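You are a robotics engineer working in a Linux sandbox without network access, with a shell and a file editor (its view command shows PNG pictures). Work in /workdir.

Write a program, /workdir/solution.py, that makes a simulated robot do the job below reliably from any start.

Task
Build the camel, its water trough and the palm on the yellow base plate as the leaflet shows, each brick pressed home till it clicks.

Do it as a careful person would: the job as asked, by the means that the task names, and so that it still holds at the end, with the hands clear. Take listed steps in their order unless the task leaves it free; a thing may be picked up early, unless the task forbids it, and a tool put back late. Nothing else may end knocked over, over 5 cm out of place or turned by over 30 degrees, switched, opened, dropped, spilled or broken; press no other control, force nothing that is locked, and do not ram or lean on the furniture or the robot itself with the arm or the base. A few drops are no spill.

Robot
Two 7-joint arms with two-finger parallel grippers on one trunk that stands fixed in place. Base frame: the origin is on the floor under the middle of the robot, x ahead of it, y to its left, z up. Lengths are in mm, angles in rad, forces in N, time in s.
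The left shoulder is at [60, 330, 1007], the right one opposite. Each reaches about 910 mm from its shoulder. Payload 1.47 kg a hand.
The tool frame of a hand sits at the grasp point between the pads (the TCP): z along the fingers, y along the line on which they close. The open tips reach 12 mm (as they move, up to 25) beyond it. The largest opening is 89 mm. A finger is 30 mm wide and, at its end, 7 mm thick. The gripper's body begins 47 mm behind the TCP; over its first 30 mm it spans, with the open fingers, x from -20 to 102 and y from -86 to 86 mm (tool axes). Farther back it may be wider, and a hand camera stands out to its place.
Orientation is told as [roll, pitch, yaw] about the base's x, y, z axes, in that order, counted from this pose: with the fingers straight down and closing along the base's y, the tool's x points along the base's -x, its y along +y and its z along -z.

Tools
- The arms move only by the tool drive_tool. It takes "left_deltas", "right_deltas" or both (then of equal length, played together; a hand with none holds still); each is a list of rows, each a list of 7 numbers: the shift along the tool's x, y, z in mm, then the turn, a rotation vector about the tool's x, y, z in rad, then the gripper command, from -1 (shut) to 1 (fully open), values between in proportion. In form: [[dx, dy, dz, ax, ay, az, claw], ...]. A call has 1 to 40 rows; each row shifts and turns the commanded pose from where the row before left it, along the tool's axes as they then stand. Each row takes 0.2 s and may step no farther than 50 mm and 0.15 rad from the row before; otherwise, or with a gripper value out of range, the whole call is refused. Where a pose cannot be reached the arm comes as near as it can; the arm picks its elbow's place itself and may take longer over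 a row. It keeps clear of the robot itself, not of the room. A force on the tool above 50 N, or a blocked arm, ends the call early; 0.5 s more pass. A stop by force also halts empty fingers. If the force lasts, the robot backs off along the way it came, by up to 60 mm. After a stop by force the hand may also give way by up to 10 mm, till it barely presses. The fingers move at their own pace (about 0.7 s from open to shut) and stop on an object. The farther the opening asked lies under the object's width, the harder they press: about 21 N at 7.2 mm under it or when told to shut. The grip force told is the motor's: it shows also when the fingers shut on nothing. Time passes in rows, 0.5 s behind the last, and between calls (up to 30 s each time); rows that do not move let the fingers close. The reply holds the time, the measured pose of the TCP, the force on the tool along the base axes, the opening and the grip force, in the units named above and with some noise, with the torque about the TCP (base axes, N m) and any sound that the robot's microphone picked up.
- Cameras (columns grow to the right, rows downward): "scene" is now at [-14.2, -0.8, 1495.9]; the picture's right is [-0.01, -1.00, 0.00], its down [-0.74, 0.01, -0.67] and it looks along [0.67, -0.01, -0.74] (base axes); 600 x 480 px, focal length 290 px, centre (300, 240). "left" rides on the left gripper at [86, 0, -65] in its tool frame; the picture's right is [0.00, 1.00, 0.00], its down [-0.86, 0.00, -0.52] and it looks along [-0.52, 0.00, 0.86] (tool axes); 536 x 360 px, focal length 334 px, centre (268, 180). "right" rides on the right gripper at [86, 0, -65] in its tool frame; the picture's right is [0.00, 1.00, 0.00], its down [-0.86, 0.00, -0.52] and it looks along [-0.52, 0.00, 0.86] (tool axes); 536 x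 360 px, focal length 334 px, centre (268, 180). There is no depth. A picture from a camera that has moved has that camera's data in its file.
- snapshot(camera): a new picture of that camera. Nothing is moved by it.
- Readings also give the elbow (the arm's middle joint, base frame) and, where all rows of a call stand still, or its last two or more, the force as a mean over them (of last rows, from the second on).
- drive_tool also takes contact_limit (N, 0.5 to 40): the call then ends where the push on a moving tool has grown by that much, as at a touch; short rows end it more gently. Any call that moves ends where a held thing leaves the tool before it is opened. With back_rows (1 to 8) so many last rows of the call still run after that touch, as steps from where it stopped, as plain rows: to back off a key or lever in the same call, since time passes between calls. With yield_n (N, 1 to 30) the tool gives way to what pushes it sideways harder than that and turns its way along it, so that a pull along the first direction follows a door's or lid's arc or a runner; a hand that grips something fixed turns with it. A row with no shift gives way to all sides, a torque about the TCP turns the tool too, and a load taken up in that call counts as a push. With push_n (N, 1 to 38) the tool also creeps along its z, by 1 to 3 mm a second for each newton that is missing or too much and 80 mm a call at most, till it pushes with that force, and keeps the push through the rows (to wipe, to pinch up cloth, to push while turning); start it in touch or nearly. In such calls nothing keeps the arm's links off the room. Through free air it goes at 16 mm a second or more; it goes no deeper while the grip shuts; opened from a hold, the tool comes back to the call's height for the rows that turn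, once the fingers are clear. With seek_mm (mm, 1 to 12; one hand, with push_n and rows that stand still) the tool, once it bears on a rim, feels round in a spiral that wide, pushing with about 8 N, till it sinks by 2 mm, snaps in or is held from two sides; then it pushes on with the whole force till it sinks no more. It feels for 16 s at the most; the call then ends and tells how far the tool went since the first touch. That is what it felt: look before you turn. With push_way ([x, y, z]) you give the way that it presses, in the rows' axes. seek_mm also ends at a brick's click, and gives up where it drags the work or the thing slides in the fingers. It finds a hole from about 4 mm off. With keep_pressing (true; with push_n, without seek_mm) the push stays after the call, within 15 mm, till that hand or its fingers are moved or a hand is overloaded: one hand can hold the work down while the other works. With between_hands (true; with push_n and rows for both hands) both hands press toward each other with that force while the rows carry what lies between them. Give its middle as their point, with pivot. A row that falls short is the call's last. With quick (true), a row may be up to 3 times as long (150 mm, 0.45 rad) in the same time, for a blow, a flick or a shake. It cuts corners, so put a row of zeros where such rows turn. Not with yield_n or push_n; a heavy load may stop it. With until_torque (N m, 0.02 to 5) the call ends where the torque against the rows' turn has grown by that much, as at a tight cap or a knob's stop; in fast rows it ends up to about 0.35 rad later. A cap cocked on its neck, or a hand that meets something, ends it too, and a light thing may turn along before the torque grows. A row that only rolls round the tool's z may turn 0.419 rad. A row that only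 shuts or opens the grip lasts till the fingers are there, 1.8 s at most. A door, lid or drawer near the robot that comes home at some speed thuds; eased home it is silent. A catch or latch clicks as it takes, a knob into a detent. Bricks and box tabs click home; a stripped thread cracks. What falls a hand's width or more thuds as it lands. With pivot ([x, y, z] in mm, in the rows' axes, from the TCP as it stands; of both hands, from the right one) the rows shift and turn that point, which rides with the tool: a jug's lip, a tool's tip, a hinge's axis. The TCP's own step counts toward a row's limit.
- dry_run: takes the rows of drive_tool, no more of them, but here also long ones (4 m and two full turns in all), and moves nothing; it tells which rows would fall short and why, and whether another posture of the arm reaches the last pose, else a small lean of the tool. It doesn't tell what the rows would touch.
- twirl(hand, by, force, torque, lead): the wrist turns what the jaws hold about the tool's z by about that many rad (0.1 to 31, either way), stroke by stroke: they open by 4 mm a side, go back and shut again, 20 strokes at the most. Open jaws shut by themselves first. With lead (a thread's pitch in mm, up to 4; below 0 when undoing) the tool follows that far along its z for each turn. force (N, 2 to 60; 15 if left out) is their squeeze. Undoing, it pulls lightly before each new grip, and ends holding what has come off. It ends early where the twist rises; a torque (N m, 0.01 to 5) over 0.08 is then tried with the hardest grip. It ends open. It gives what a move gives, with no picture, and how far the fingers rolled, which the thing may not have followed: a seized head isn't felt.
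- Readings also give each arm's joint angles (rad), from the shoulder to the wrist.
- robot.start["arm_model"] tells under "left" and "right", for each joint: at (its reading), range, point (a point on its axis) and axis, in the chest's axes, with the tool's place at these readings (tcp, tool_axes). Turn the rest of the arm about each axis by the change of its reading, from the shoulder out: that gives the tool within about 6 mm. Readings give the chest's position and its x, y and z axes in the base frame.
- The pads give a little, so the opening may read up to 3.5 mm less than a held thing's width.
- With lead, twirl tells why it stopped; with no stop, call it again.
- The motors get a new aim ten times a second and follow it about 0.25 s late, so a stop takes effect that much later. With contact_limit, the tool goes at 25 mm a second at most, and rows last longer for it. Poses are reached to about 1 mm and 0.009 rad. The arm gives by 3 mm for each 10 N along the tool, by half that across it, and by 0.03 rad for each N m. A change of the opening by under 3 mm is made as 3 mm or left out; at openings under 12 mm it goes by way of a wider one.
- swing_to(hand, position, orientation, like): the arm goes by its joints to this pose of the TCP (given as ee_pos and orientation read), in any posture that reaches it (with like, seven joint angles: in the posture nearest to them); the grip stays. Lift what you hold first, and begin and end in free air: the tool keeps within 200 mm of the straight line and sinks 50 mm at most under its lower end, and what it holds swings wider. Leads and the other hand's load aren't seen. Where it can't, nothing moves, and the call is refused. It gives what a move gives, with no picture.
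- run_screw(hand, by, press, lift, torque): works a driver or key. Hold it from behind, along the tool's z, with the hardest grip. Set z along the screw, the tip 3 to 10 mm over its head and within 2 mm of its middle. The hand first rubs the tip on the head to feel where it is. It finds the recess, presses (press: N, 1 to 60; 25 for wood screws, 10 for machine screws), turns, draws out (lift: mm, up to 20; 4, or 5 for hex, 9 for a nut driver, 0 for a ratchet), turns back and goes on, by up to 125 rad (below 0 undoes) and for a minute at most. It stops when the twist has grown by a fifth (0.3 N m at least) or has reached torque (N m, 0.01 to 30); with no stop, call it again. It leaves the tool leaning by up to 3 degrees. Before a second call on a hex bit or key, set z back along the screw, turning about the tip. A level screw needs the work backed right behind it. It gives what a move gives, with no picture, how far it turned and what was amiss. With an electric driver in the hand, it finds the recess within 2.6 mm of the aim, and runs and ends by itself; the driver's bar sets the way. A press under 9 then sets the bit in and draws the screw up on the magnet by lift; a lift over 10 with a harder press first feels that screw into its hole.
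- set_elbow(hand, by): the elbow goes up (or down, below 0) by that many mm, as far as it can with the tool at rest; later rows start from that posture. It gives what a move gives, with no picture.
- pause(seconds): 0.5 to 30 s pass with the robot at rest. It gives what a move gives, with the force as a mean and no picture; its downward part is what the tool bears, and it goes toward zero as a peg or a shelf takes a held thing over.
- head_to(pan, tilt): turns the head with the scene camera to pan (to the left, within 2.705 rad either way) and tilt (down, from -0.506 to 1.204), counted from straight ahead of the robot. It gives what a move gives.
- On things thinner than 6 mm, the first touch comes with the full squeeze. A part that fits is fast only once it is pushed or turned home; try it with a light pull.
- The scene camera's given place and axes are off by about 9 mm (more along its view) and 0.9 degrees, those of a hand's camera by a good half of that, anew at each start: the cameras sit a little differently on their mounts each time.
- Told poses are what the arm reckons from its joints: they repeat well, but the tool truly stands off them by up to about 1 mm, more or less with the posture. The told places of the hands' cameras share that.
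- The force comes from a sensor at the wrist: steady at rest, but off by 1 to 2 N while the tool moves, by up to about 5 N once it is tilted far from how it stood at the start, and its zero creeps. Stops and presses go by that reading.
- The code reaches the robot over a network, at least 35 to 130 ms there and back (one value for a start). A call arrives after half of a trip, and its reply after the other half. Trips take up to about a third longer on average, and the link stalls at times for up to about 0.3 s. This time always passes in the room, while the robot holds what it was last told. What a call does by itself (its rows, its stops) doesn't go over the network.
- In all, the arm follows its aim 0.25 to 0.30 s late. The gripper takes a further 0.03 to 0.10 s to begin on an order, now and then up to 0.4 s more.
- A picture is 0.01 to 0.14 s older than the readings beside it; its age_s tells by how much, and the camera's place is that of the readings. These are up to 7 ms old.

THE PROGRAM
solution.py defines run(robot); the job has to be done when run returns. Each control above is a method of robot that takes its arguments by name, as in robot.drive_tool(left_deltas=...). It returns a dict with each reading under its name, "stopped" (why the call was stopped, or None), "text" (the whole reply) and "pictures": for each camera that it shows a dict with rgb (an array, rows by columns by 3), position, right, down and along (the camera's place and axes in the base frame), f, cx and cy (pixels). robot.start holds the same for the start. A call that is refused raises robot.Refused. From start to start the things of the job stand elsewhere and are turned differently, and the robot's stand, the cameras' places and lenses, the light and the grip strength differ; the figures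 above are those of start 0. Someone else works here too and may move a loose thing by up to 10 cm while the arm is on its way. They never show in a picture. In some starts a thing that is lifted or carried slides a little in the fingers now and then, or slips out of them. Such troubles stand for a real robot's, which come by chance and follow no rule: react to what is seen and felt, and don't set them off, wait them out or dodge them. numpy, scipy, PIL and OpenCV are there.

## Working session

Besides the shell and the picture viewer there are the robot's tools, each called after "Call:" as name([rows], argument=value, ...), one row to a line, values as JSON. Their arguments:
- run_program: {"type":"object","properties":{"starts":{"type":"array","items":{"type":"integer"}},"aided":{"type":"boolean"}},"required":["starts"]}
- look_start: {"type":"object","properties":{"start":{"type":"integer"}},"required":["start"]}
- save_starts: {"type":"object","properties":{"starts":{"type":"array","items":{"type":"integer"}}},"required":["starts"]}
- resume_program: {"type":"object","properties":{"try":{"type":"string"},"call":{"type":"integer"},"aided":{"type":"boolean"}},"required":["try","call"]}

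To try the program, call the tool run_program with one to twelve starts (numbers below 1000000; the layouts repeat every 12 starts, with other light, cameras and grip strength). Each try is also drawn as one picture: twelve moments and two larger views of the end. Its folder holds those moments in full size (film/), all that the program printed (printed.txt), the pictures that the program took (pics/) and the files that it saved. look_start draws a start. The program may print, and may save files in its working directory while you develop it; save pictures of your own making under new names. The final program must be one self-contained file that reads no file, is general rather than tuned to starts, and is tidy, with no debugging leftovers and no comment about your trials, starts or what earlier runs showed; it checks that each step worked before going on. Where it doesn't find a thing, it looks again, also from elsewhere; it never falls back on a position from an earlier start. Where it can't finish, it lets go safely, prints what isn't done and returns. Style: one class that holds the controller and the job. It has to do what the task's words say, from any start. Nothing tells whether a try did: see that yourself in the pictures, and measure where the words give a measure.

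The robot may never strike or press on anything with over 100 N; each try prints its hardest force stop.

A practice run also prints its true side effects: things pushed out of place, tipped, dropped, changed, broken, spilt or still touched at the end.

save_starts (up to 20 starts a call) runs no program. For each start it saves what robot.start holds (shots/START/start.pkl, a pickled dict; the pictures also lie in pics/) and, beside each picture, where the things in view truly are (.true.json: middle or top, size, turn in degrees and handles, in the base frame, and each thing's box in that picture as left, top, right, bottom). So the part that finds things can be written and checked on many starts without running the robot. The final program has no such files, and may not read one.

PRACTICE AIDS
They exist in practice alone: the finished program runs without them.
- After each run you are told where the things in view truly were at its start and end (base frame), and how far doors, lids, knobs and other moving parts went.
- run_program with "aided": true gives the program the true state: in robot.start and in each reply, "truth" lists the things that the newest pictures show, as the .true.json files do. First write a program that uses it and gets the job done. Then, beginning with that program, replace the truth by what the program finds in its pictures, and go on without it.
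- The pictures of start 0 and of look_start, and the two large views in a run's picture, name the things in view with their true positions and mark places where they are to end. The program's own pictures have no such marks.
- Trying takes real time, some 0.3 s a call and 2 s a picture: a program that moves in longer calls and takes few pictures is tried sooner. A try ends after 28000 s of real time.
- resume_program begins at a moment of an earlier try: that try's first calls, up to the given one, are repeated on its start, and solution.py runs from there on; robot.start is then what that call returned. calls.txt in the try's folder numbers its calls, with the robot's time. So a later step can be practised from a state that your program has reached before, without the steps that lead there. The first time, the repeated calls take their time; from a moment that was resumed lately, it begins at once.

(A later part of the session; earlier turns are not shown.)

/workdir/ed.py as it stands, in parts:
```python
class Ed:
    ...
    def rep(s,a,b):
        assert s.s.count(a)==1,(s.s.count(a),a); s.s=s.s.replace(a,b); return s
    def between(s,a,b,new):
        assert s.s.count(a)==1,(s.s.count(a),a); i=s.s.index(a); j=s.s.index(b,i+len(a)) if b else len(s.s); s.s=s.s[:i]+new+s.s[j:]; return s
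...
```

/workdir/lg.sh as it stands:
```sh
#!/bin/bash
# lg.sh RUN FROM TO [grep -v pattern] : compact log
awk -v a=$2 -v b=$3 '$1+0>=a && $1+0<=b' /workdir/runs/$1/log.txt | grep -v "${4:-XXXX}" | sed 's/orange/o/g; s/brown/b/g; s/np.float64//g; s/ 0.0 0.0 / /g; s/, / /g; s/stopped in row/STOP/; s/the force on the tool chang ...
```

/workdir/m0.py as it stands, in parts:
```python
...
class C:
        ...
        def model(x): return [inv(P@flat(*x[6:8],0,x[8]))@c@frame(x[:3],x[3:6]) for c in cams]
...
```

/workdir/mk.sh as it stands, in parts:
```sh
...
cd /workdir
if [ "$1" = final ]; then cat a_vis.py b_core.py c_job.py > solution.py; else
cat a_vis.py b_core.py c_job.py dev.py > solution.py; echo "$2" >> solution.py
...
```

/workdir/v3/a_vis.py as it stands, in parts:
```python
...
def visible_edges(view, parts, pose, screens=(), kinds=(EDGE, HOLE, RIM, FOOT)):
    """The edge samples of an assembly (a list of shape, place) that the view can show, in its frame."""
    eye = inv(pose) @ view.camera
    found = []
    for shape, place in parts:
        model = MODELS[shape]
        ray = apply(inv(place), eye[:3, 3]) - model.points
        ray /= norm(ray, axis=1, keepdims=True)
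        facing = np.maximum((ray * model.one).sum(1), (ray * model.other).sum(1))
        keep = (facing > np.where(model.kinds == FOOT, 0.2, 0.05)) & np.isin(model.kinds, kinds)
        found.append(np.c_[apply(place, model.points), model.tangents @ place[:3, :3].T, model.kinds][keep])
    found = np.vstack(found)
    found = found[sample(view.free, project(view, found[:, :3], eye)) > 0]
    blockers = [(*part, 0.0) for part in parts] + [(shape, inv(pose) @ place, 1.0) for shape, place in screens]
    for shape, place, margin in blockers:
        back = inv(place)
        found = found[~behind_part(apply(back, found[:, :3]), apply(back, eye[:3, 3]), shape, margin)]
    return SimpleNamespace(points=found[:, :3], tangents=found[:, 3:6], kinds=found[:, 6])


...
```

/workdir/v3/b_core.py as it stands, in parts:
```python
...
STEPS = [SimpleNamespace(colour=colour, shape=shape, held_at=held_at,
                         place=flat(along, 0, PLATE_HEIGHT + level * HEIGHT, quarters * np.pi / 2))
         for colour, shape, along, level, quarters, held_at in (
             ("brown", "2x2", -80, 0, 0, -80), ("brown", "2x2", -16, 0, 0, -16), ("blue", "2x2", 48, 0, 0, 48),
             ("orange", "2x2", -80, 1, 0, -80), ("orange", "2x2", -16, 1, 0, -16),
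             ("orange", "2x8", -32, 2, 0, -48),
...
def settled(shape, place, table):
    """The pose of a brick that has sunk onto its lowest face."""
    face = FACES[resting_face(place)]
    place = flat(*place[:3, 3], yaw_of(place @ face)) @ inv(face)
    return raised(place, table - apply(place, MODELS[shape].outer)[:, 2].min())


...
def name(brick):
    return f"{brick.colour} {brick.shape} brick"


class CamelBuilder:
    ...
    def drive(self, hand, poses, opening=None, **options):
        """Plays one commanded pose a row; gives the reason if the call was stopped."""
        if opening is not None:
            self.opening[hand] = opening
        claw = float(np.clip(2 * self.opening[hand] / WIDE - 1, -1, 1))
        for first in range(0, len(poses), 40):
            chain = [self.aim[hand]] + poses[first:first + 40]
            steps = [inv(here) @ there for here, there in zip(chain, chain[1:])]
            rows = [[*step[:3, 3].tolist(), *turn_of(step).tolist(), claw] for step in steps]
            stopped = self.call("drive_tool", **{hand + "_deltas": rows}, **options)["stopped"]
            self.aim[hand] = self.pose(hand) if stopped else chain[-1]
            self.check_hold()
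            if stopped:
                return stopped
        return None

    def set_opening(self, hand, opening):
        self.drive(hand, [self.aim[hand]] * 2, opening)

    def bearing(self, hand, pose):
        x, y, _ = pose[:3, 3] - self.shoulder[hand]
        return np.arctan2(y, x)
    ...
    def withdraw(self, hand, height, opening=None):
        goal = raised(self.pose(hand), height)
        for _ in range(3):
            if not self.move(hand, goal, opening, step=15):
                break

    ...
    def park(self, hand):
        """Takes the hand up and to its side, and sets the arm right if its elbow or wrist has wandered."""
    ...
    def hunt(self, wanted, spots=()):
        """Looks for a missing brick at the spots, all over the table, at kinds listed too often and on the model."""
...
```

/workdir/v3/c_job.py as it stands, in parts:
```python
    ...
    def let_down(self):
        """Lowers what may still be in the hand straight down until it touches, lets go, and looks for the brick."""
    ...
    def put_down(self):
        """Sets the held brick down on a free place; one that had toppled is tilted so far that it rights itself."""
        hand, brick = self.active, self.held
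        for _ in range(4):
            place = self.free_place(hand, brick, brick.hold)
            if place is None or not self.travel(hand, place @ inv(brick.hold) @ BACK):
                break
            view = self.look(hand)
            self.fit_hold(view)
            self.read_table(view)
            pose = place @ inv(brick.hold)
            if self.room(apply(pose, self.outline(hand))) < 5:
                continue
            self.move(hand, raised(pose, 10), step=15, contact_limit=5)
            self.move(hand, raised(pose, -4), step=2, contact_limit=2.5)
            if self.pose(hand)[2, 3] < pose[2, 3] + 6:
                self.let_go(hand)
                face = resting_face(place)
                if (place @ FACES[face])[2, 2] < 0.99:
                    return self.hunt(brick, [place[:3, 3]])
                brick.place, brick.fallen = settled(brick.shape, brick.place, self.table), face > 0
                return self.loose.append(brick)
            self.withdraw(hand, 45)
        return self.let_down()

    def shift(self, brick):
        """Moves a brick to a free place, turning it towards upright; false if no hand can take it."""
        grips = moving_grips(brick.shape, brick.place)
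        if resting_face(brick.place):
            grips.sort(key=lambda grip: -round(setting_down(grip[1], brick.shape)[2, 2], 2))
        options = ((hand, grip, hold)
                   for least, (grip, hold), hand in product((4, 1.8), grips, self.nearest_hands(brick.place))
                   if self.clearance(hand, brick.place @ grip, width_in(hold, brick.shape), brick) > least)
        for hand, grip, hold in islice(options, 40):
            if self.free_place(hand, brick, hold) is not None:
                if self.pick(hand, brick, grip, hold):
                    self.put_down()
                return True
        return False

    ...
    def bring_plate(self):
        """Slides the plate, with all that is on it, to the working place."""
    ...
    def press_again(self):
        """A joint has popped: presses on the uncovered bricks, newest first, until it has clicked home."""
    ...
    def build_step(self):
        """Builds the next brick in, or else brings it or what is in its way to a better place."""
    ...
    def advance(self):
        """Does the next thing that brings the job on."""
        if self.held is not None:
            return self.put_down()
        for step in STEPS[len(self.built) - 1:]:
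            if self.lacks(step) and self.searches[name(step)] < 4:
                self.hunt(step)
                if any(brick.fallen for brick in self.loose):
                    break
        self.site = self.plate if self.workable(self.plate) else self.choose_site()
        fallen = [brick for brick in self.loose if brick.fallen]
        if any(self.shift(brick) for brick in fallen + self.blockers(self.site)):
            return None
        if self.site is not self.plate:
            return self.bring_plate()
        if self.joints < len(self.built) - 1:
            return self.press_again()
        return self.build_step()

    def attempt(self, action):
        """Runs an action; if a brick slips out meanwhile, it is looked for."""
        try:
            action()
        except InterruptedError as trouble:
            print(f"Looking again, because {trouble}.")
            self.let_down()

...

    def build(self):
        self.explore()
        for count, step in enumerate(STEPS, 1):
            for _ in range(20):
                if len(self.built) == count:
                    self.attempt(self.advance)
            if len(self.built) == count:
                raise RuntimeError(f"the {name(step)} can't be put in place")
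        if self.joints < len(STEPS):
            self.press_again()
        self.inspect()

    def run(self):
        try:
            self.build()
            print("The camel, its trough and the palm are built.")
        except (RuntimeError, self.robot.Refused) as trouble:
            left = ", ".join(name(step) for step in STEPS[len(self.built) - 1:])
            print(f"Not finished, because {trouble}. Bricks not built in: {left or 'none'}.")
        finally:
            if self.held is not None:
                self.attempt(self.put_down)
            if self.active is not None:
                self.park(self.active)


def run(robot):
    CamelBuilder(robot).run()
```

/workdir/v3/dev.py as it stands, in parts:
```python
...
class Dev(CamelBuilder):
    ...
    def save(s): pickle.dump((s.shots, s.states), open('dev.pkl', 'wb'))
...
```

View /workdir/tmp/m.png

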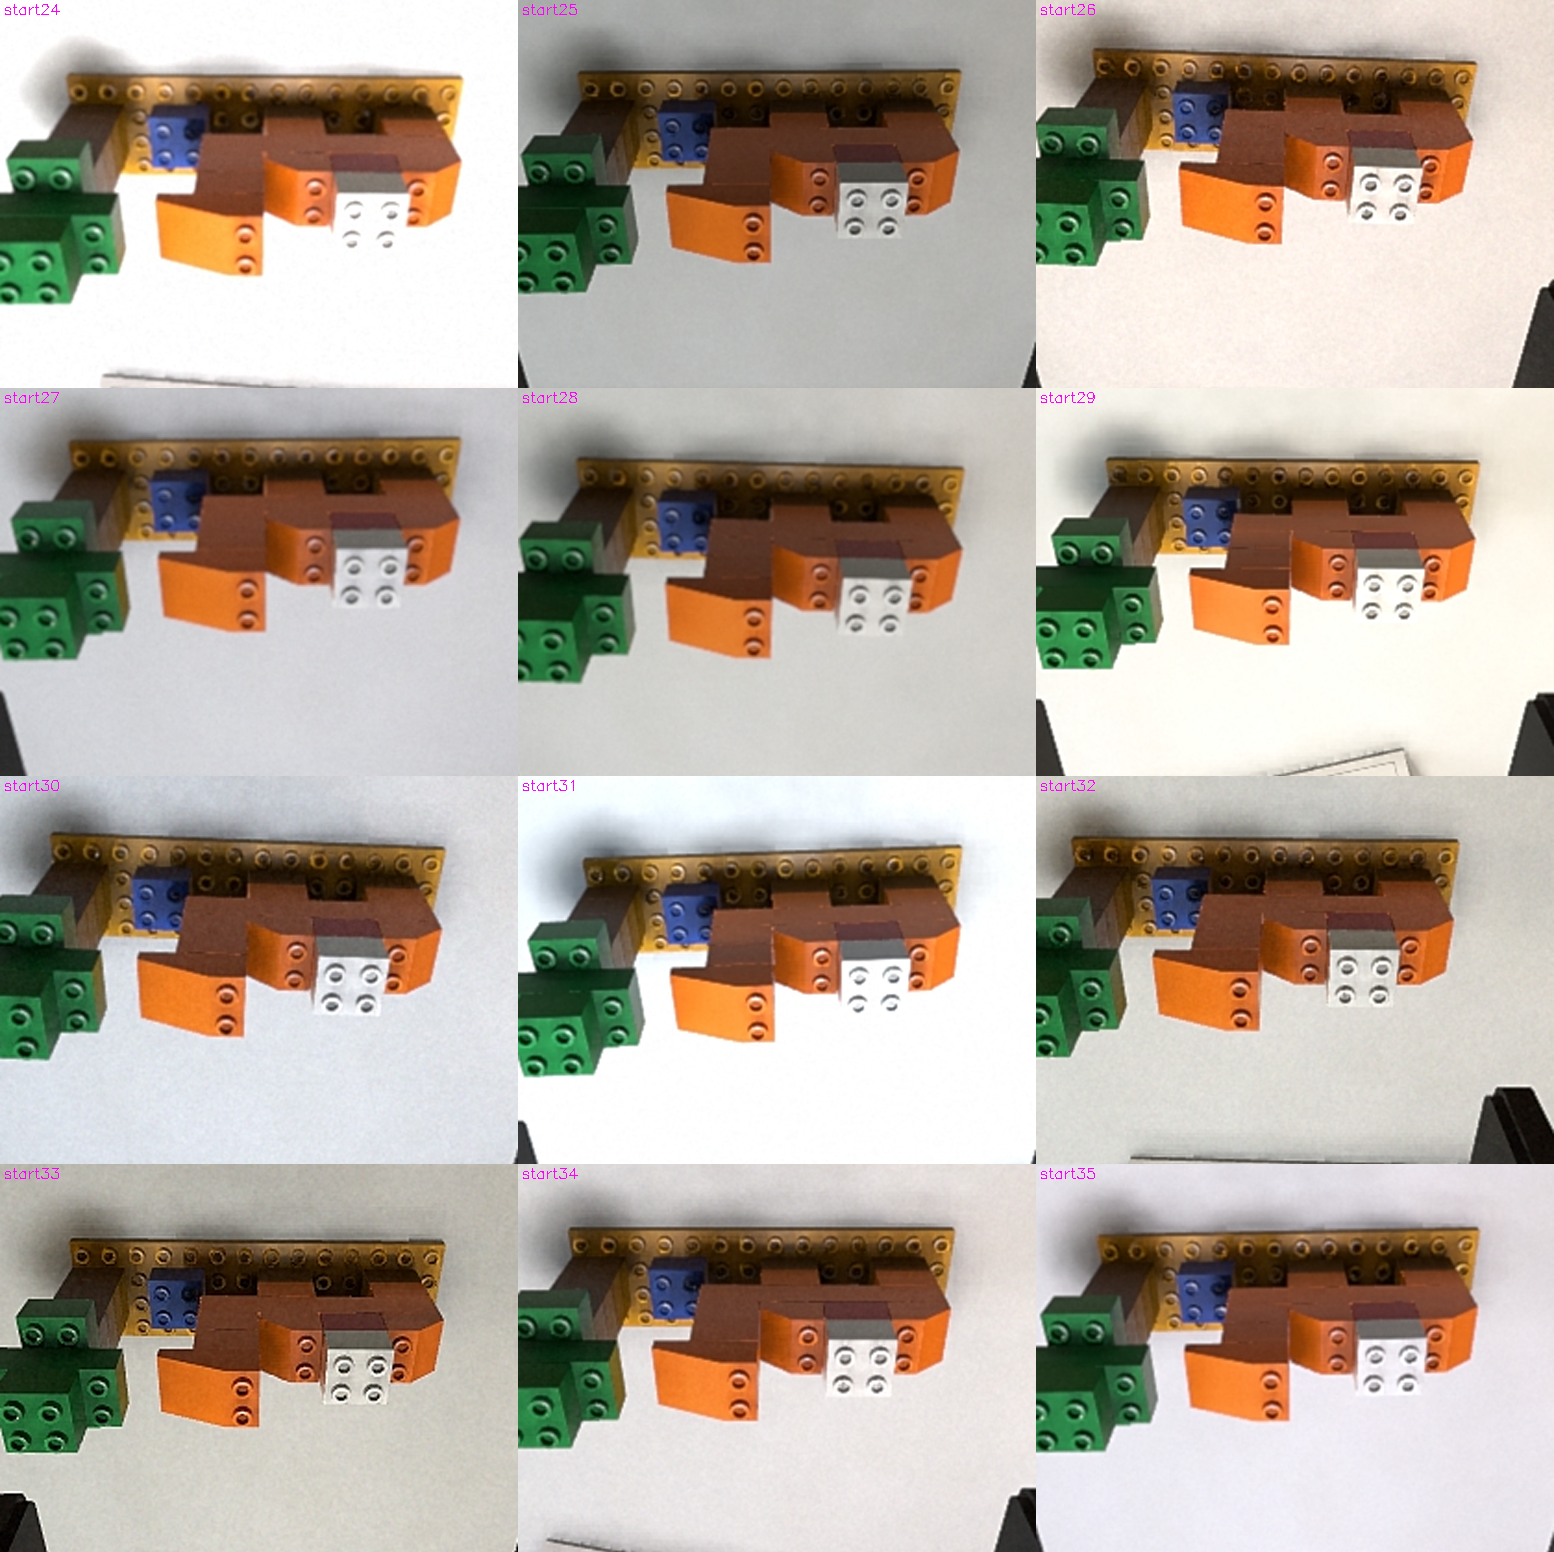

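```bash
cd /workdir && ./lg.sh 022_start24 55 145 "LOOK\|spot_model\|find_model\| \. [rl] " 330 | head -70; ./lg.sh 022_start28 340 362 "zzz" 150
```

```text
 56 120.8 table 15 new ['<b 2x2 [580.91 189.64 740.66 26.1]>'] gone [] 0.9s
 59 124.0 table 18 new ['<green 2x4 [759.85 399.49 740.66 67.06]>' '<red 2x2 [577.85 357.43 740.66 17.76]>' '<o 2x2 sloped [555.84 294.34 740.66 93.38]>'] gone [] 3.6s
 62 128.7 table 20 new ['<b 2x2 [575.09 439.16 740.66 6.57]>' '<b 2x2 [680.44 466.74 740.66 67.67]>'] gone [] 1.9s
 62 128.7 < survey (<view> <view> <view>)
 62 128.7 == ADVANCE step 1 b 2x2 brick cpu 23
 62 128.7 > hunt <o 2x2 [-80.0 0.0 25.6 0.0]>
 65 138.8 > survey right (-90 0 45 -45 90)
 69 146.5 table 20 new ['<yellow 2x2 sloped [798.22 -172.29 740.66 -69.68]>'] gone [] 0.6s
 72 150.0 table 19 new ['<o 2x2 sloped [798.03 -171.91 740.66 -70.5]>' '<b 2x2 [687.89 -309.95 740.66 2.44]>'] gone ['<white 2x2 [635.71 -398.27 740.66 77.97]>'] 0.7s
 75 153.5 table 19 new ['<o 2x2 [687.65 -309.69 740.66 3.24]>'] gone [] 1.1s
 75 153.5 < survey (<view> <view> <view>)
 75 153.5 > survey left (-90 0 45 -45 90)
 79 159.4 table 19 new [] gone [] 2.2s
 82 162.8 table 19 new ['<o 2x2 [680.93 466.64 740.66 66.92]>'] gone [] 2.7s
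 85 166.8 < survey (<view> <view> <view>)
 85 166.8 > hunt <white 2x2 [-48.0 0.0 83.2 0.0]>
 88 173.4 > survey right (0 45 -45 90 -90)
 92 182.5 table 19 new ['<yellow 2x2 sloped [799.74 -172.39 740.66 -69.67]>'] gone [] 2.8s
 95 186.8 table 20 new ['<o 2x2 sloped [688.69 -310.01 740.66 93.71]>' '<white 2x2 [636.37 -398.23 740.66 77.59]>'] gone [] 1.4s
 98 190.6 < survey (<view> <view> <view>)
 98 190.6 > hunt <o 2x2 [16.0 0.0 64.0 0.0]>
 101 199.0 > survey right (45 -45 90 -90 0)
 104 205.3 table 20 new ['<o 2x2 [689.39 -309.67 740.66 92.54]>'] gone [] 2.2s
 107 210.0 table 20 new [] gone [] 2.7s
 110 214.7 table 19 new [] gone ['<white 2x2 [636.64 -397.43 740.66 78.28]>'] 0.7s
 110 214.7 < survey (<view> <view> <view>)
 110 214.7 > choose_site
 110 214.7 < choose_site [596.28 14.89 740.66 -90.01]
 110 214.7 > shift <b 2x2 [596.4 -103.88 740.66 1.64]>
 110 214.7 > pick right <b 2x2 [596.4 -103.88 740.66 1.64]> [0.0 0.0 28.91 180.0 0.0 -90.0] [-0.0 -0.0 28.91 180.0 0.0 -90.0]
 113 222.7 table 18 new [] gone ['<b 2x2 [596.4 -103.88 740.66 1.64]>'] 0.5s
 113 222.7 > hunt <b 2x2 [596.4 -103.88 740.66 1.64]> ([ 596.4 -103.88 740.66])
 116 231.7 > seek <b 2x2 [596.4 -103.88 740.66 1.64]> [ 596.4 -103.88 740.66]
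 119 237.5 model True [700.92 -17.89 739.94 -0.02 0.04 -112.78] q 0.59
 119 237.5 table 19 new ['<b 2x2 [548.82 -22.24 740.66 17.8]>'] gone [] 2.1s
 119 237.5 < seek True
 119 237.5 < pick False
 119 237.5 < shift True
 119 237.5 == ADVANCE step 1 b 2x2 brick cpu 44
 119 237.5 > hunt <o 2x2 sloped [-80.0 0.0 64.0 180.0]>
 122 244.5 > survey right (-45 90 -90 0 45)
 125 252.9 table 19 new ['<o 2x2 sloped [658.38 -195.68 740.66 7.6]>'] gone [] 3.7s
 128 258.4 table 20 new ['<o 2x2 sloped [798.21 -172.1 740.66 -71.06]>' '<white 2x4 [775.72 -310.26 740.66 85.53]>' '<white 2x2 [635.96 -398.41 740.66 78.67]>'] gone [] 1.8s
 131 263.6 table 20 new ['<green 2x4 [775.55 -310.15 740.66 86.08]>'] gone [] 0.6s
 131 263.6 < survey (<view> <view> <view>)
 131 263.6 > hunt <o 2x2 [16.0 0.0 64.0 0.0]>
 134 272.2 > survey right (90 -90 0 45 -45)
 137 277.7 table 20 new ['<o 2x2 [658.8 -194.94 740.66 7.32]>'] gone [] 1.9s
 143 285.4 < survey (<view> <view> <view>)
 143 285.4 > choose_site
 143 285.4 < choose_site [596.28 14.89 740.66 -90.01]
 143 285.4 > shift <b 2x2 [548.56 -22.25 740.66 17.85]>
 143 285.4 > pick right <b 2x2 [548.56 -22.25 740.66 17.85]> [0.0 0.0 28.91 180.0 0.0 -90.0] [-0.0 -0.0 28.91 180.0 0.0 -90.0]
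 340 486.4 . l 1 REL[-0.21 0.43 -6.22 0.07 -0.06 -0.0] F [-0.4 0.3 0.6] M [-0.05 -0.06 0.0] w 31.7 g 28.2 
 341 487.2 . l 1 REL[0.89 0.33 -4.92 0.07 -0.06 -0.0] F [-0.4 0.5 0.6] M [-0.08 -0.06 0.0] w 31.7 g 28.3 
 342 488.0 . l 1 REL[-0.01 0.23 -3.92 0.07 -0.06 0.11] F [-1.1 0.6 1.8] M [-0.05 -0.07 -0.02] w 31.7 g 28.1 
 343 489.1 . l 1 REL[0.09 -0.07 -3.52 0.07 0.06 0.11] F [-0.1 -0.5 4.6] M [-0.05 -0.1 -0.01] w 31.7 g 27.8 
 344 489.9 . l 1 REL[0.09 -0.07 -3.42 0.07 0.17 0.0] F [-0.4 0.4 8.2] M [-0.03 -0.1 -0.02] w 31.7 g 27.7 
 345 490.7 . l 1 REL[0.09 0.02 -0.62 0.19 0.17 0.0] F [-1.1 0.6 9.4] M [-0.04 -0.12 -0.01] w 31.7 g 28.0 click 
 346 491.6 . l 1 REL[0.09 0.02 -0.72 -0.22 0.06 0.0] F [-1.1 0.3 1.2] M [-0.05 -0.18 -0.02] w 31.7 g 27.9 
 346 491.6 < press True sunk 2.9 level 0.6
 346 491.6 > let_go left
 347 492.8 . l 2 [600.0 46.9 832.8] F [-1.0 0.1 0.3] M [-0.03 -0.13 -0.01] w 39.6 g 0.2 pop 
 348 494.2 < let_go <red 2x2 [599.85 47.72 803.75 -0.14 0.33 0.41]>
 348 494.2 > standing_proud left <red 2x2 [599.85 47.72 803.75 -0.14 0.33 0.41]> [-48.0 0.0 64.0 90.0]
 350 495.3 LOOK left [600.3 46.7 877.9 179.6 0.0 -89.7] J [ 0.24 0.58 0.32 1.53 -0.19 1.07 -0.97] [ 253. 267. 1225.]
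 350 495.3 model True [600.02 -0.65 739.81 -0.13 -0.03 -89.56] q 0.61
 350 495.3 < standing_proud 0.02
 350 495.3 > press_from_above left [-47.0 0.0 112.24 180.0 0.0 0.0]
 351 497.4 . l 1 REL[-0.18 0.35 -15.78 -0.27 -0.03 0.14] F [-0.6 0.0 0.4] M [0.0 -0.08 -0.01] w 9.2 g 0.0 
 352 499.6 . l 6 REL[0.11 0.01 -0.88 -0.27 -0.03 0.14] F [-0.8 -0.1 1.0] M [0.0 -0.11 -0.01] w 9.2 g 0.1 click STOP 6 (left hand): touch
 353 500.5 . l 1 REL[0.11 -0.09 -0.88 0.13 0.08 0.14] F [-0.4 -0.5 4.7] M [0.02 -0.06 0.0] w 8.8 g 0.0 
 354 501.3 . l 1 REL[0.11 0.11 -0.68 0.24 0.08 0.14] F [-0.7 0.2 8.4] M [0.04 -0.09 -0.02] w 9.2 g 0.7 
 355 502.1 . l 1 REL[0.01 0.21 -0.48 0.42 0.14 0.25] F [0.1 -0.7 11.3] M [0.05 -0.07 -0.01] w 9.2 g 0.2 
 356 503.0 . l 1 REL[0.11 -0.09 -0.38 0.24 -0.03 0.25] F [-1.9 0.8 15.9] M [0.02 -0.01 0.0] w 9.2 g 0.3 
 357 503.8 . l 1 REL[0.11 0.21 -0.38 0.42 0.08 0.2] F [0.3 -0.6 17.4] M [0.03 -0.07 -0.01] w 9.2 g 1.1 
 358 504.6 . l 1 REL[0.11 0.21 -0.38 0.53 0.08 0.25] F [-1.2 0.4 21.8] M [0.08 0.0 0.0] w 9.2 g 0.3 
 359 505.5 . l 1 REL[-0.09 0.21 -0.28 0.24 0.08 0.25] F [-1.1 0.1 25.4] M [0.07 -0.05 0.0] w 9.2 g 0.3 
 360 506.3 . l 1 REL[-0.09 0.21 -0.28 0.3 0.14 0.25] F [-1.5 0.9 29.4] M [0.11 -0.03 -0.01] w 9.2 g 1.1 
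 361 507.1 . l 1 REL[-0.19 0.11 -0.28 0.13 0.31 0.26] F [-0.8 0.3 32.2] M [0.15 -0.12 -0.01] w 9.2 g 0.3 
 362 508.0 . l 1 REL[0.01 0.21 -0.18 0.24 -0.03 0.2] F [-1.7 0.8 36.3] M [0.09 -0.07 -0.01] w 9.2 g 0.6 
```

```bash
cd /workdir && cat > e_8a.py <<'E'
from ed import Ed
e=Ed('a_vis.py')
e.rep('''        facing = np.maximum((ray * model.one).sum(1), (ray * model.other).sum(1))
        keep = (facing > np''','''        exposed = np.maximum((ray * model.one).sum(1), (ray * model.other).sum(1))
        keep = (exposed > np''')
e.save()
e=Ed('c_job.py')
e.rep('''                    return self.hunt(brick, [place[:3, 3]])
                brick.place, brick.fallen = settled(brick.shape, brick.place, self.table), face > 0
                return self.loose.append(brick)
            self.withdraw(hand, 45)
        return self.let_down()
''','''                    self.hunt(brick, [place[:3, 3]])
                else:
                    brick.place, brick.fallen = settled(brick.shape, brick.place, self.table), face > 0
                    self.loose.append(brick)
                return
            self.withdraw(hand, 45)
        self.let_down()
''')
e.rep('''            return self.put_down()
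''','''            self.put_down()
            return
''')
e.rep('''            return None
        if self.site is not self.plate:
            return self.bring_plate()
        if self.joints < len(self.built) - 1:
            return self.press_again()
        return self.build_step()
''','''            return
        if self.site is not self.plate:
            self.bring_plate()
        elif self.joints < len(self.built) - 1:
            self.press_again()
        else:
            self.build_step()
''')
e.rep('''    def build(self):
''','''    def build(self):
        """Works through the leaflet's steps in their order; each has to be done before the next begins."""
''')
e.between('''    def run(self):''','''def run(robot):''','''    def stand_clear(self):
        """Sets down what is still in the hand, and takes the hand away from the table."""
        with suppress(RuntimeError, self.robot.Refused):
            if self.held is not None:
                self.attempt(self.put_down)
        if self.active is not None:
            self.park(self.active)

    def run(self):
        try:
            self.build()
            print("The camel, its trough and the palm are built.")
        except (RuntimeError, self.robot.Refused) as trouble:
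            left = ", ".join(name(step) for step in STEPS[len(self.built) - 1:])
            print(f"Not finished, because {trouble}. Bricks not built in: {left or 'none'}.")
        finally:
            self.stand_clear()


''')
e.save()
E
python e_8a.py && ./mk.sh final && awk 'length>120{print FILENAME": "FNR}' solution.py; grep -n "open(\|pickle\|import \|#.*start\|print(" solution.py | cut -c1-140; tail -45 solution.py; mkdir -p v4 && cp a_vis.py b_core.py c_job.py dev.py solution.py v4/; md5sum solution.py
```

```text
1751 solution.py
6:from collections import Counter
7:from contextlib import suppress
8:from copy import copy
9:from functools import cache
10:from itertools import islice, product
11:from types import SimpleNamespace
13:import cv2
14:import numpy as np
15:from numpy.linalg import inv, norm
16:from scipy.optimize import least_squares
17:from scipy.spatial import ConvexHull
18:from scipy.spatial.transform import Rotation
1639:            print("All bricks were pressed firmly again, but one click is still missing.")
1706:            print(f"Looking again, because {trouble}.")
1742:            print("The camel, its trough and the palm are built.")
1745:            print(f"Not finished, because {trouble}. Bricks not built in: {left or 'none'}.")
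            self.let_down()

    def inspect(self):
        """Sees from above that each uncovered brick is still in its place."""
        view = self.find_model(self.active or "right")
        parts = self.model_parts()
        for step, part in zip(STEPS, parts[1:]):
            values = agreement(view, [part], SAME, [other for other in parts if other is not part])
            if len(values) > 70 and values.mean() < 0.3:
                raise RuntimeError(f"the {name(step)} has left its place")

    def build(self):
        """Works through the leaflet's steps in their order; each has to be done before the next begins."""
        self.explore()
        for count, step in enumerate(STEPS, 1):
            for _ in range(20):
                if len(self.built) == count:
                    self.attempt(self.advance)
            if len(self.built) == count:
                raise RuntimeError(f"the {name(step)} can't be put in place")
        if self.joints < len(STEPS):
            self.press_again()
        self.inspect()

    def stand_clear(self):
        """Sets down what is still in the hand, and takes the hand away from the table."""
        with suppress(RuntimeError, self.robot.Refused):
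            if self.held is not None:
                self.attempt(self.put_down)
        if self.active is not None:
            self.park(self.active)

    def run(self):
        try:
            self.build()
            print("The camel, its trough and the palm are built.")
        except (RuntimeError, self.robot.Refused) as trouble:
            left = ", ".join(name(step) for step in STEPS[len(self.built) - 1:])
            print(f"Not finished, because {trouble}. Bricks not built in: {left or 'none'}.")
        finally:
            self.stand_clear()


def run(robot):
    CamelBuilder(robot).run()
b66c1b505226b2c8864e8f1468f417dc  solution.py
```

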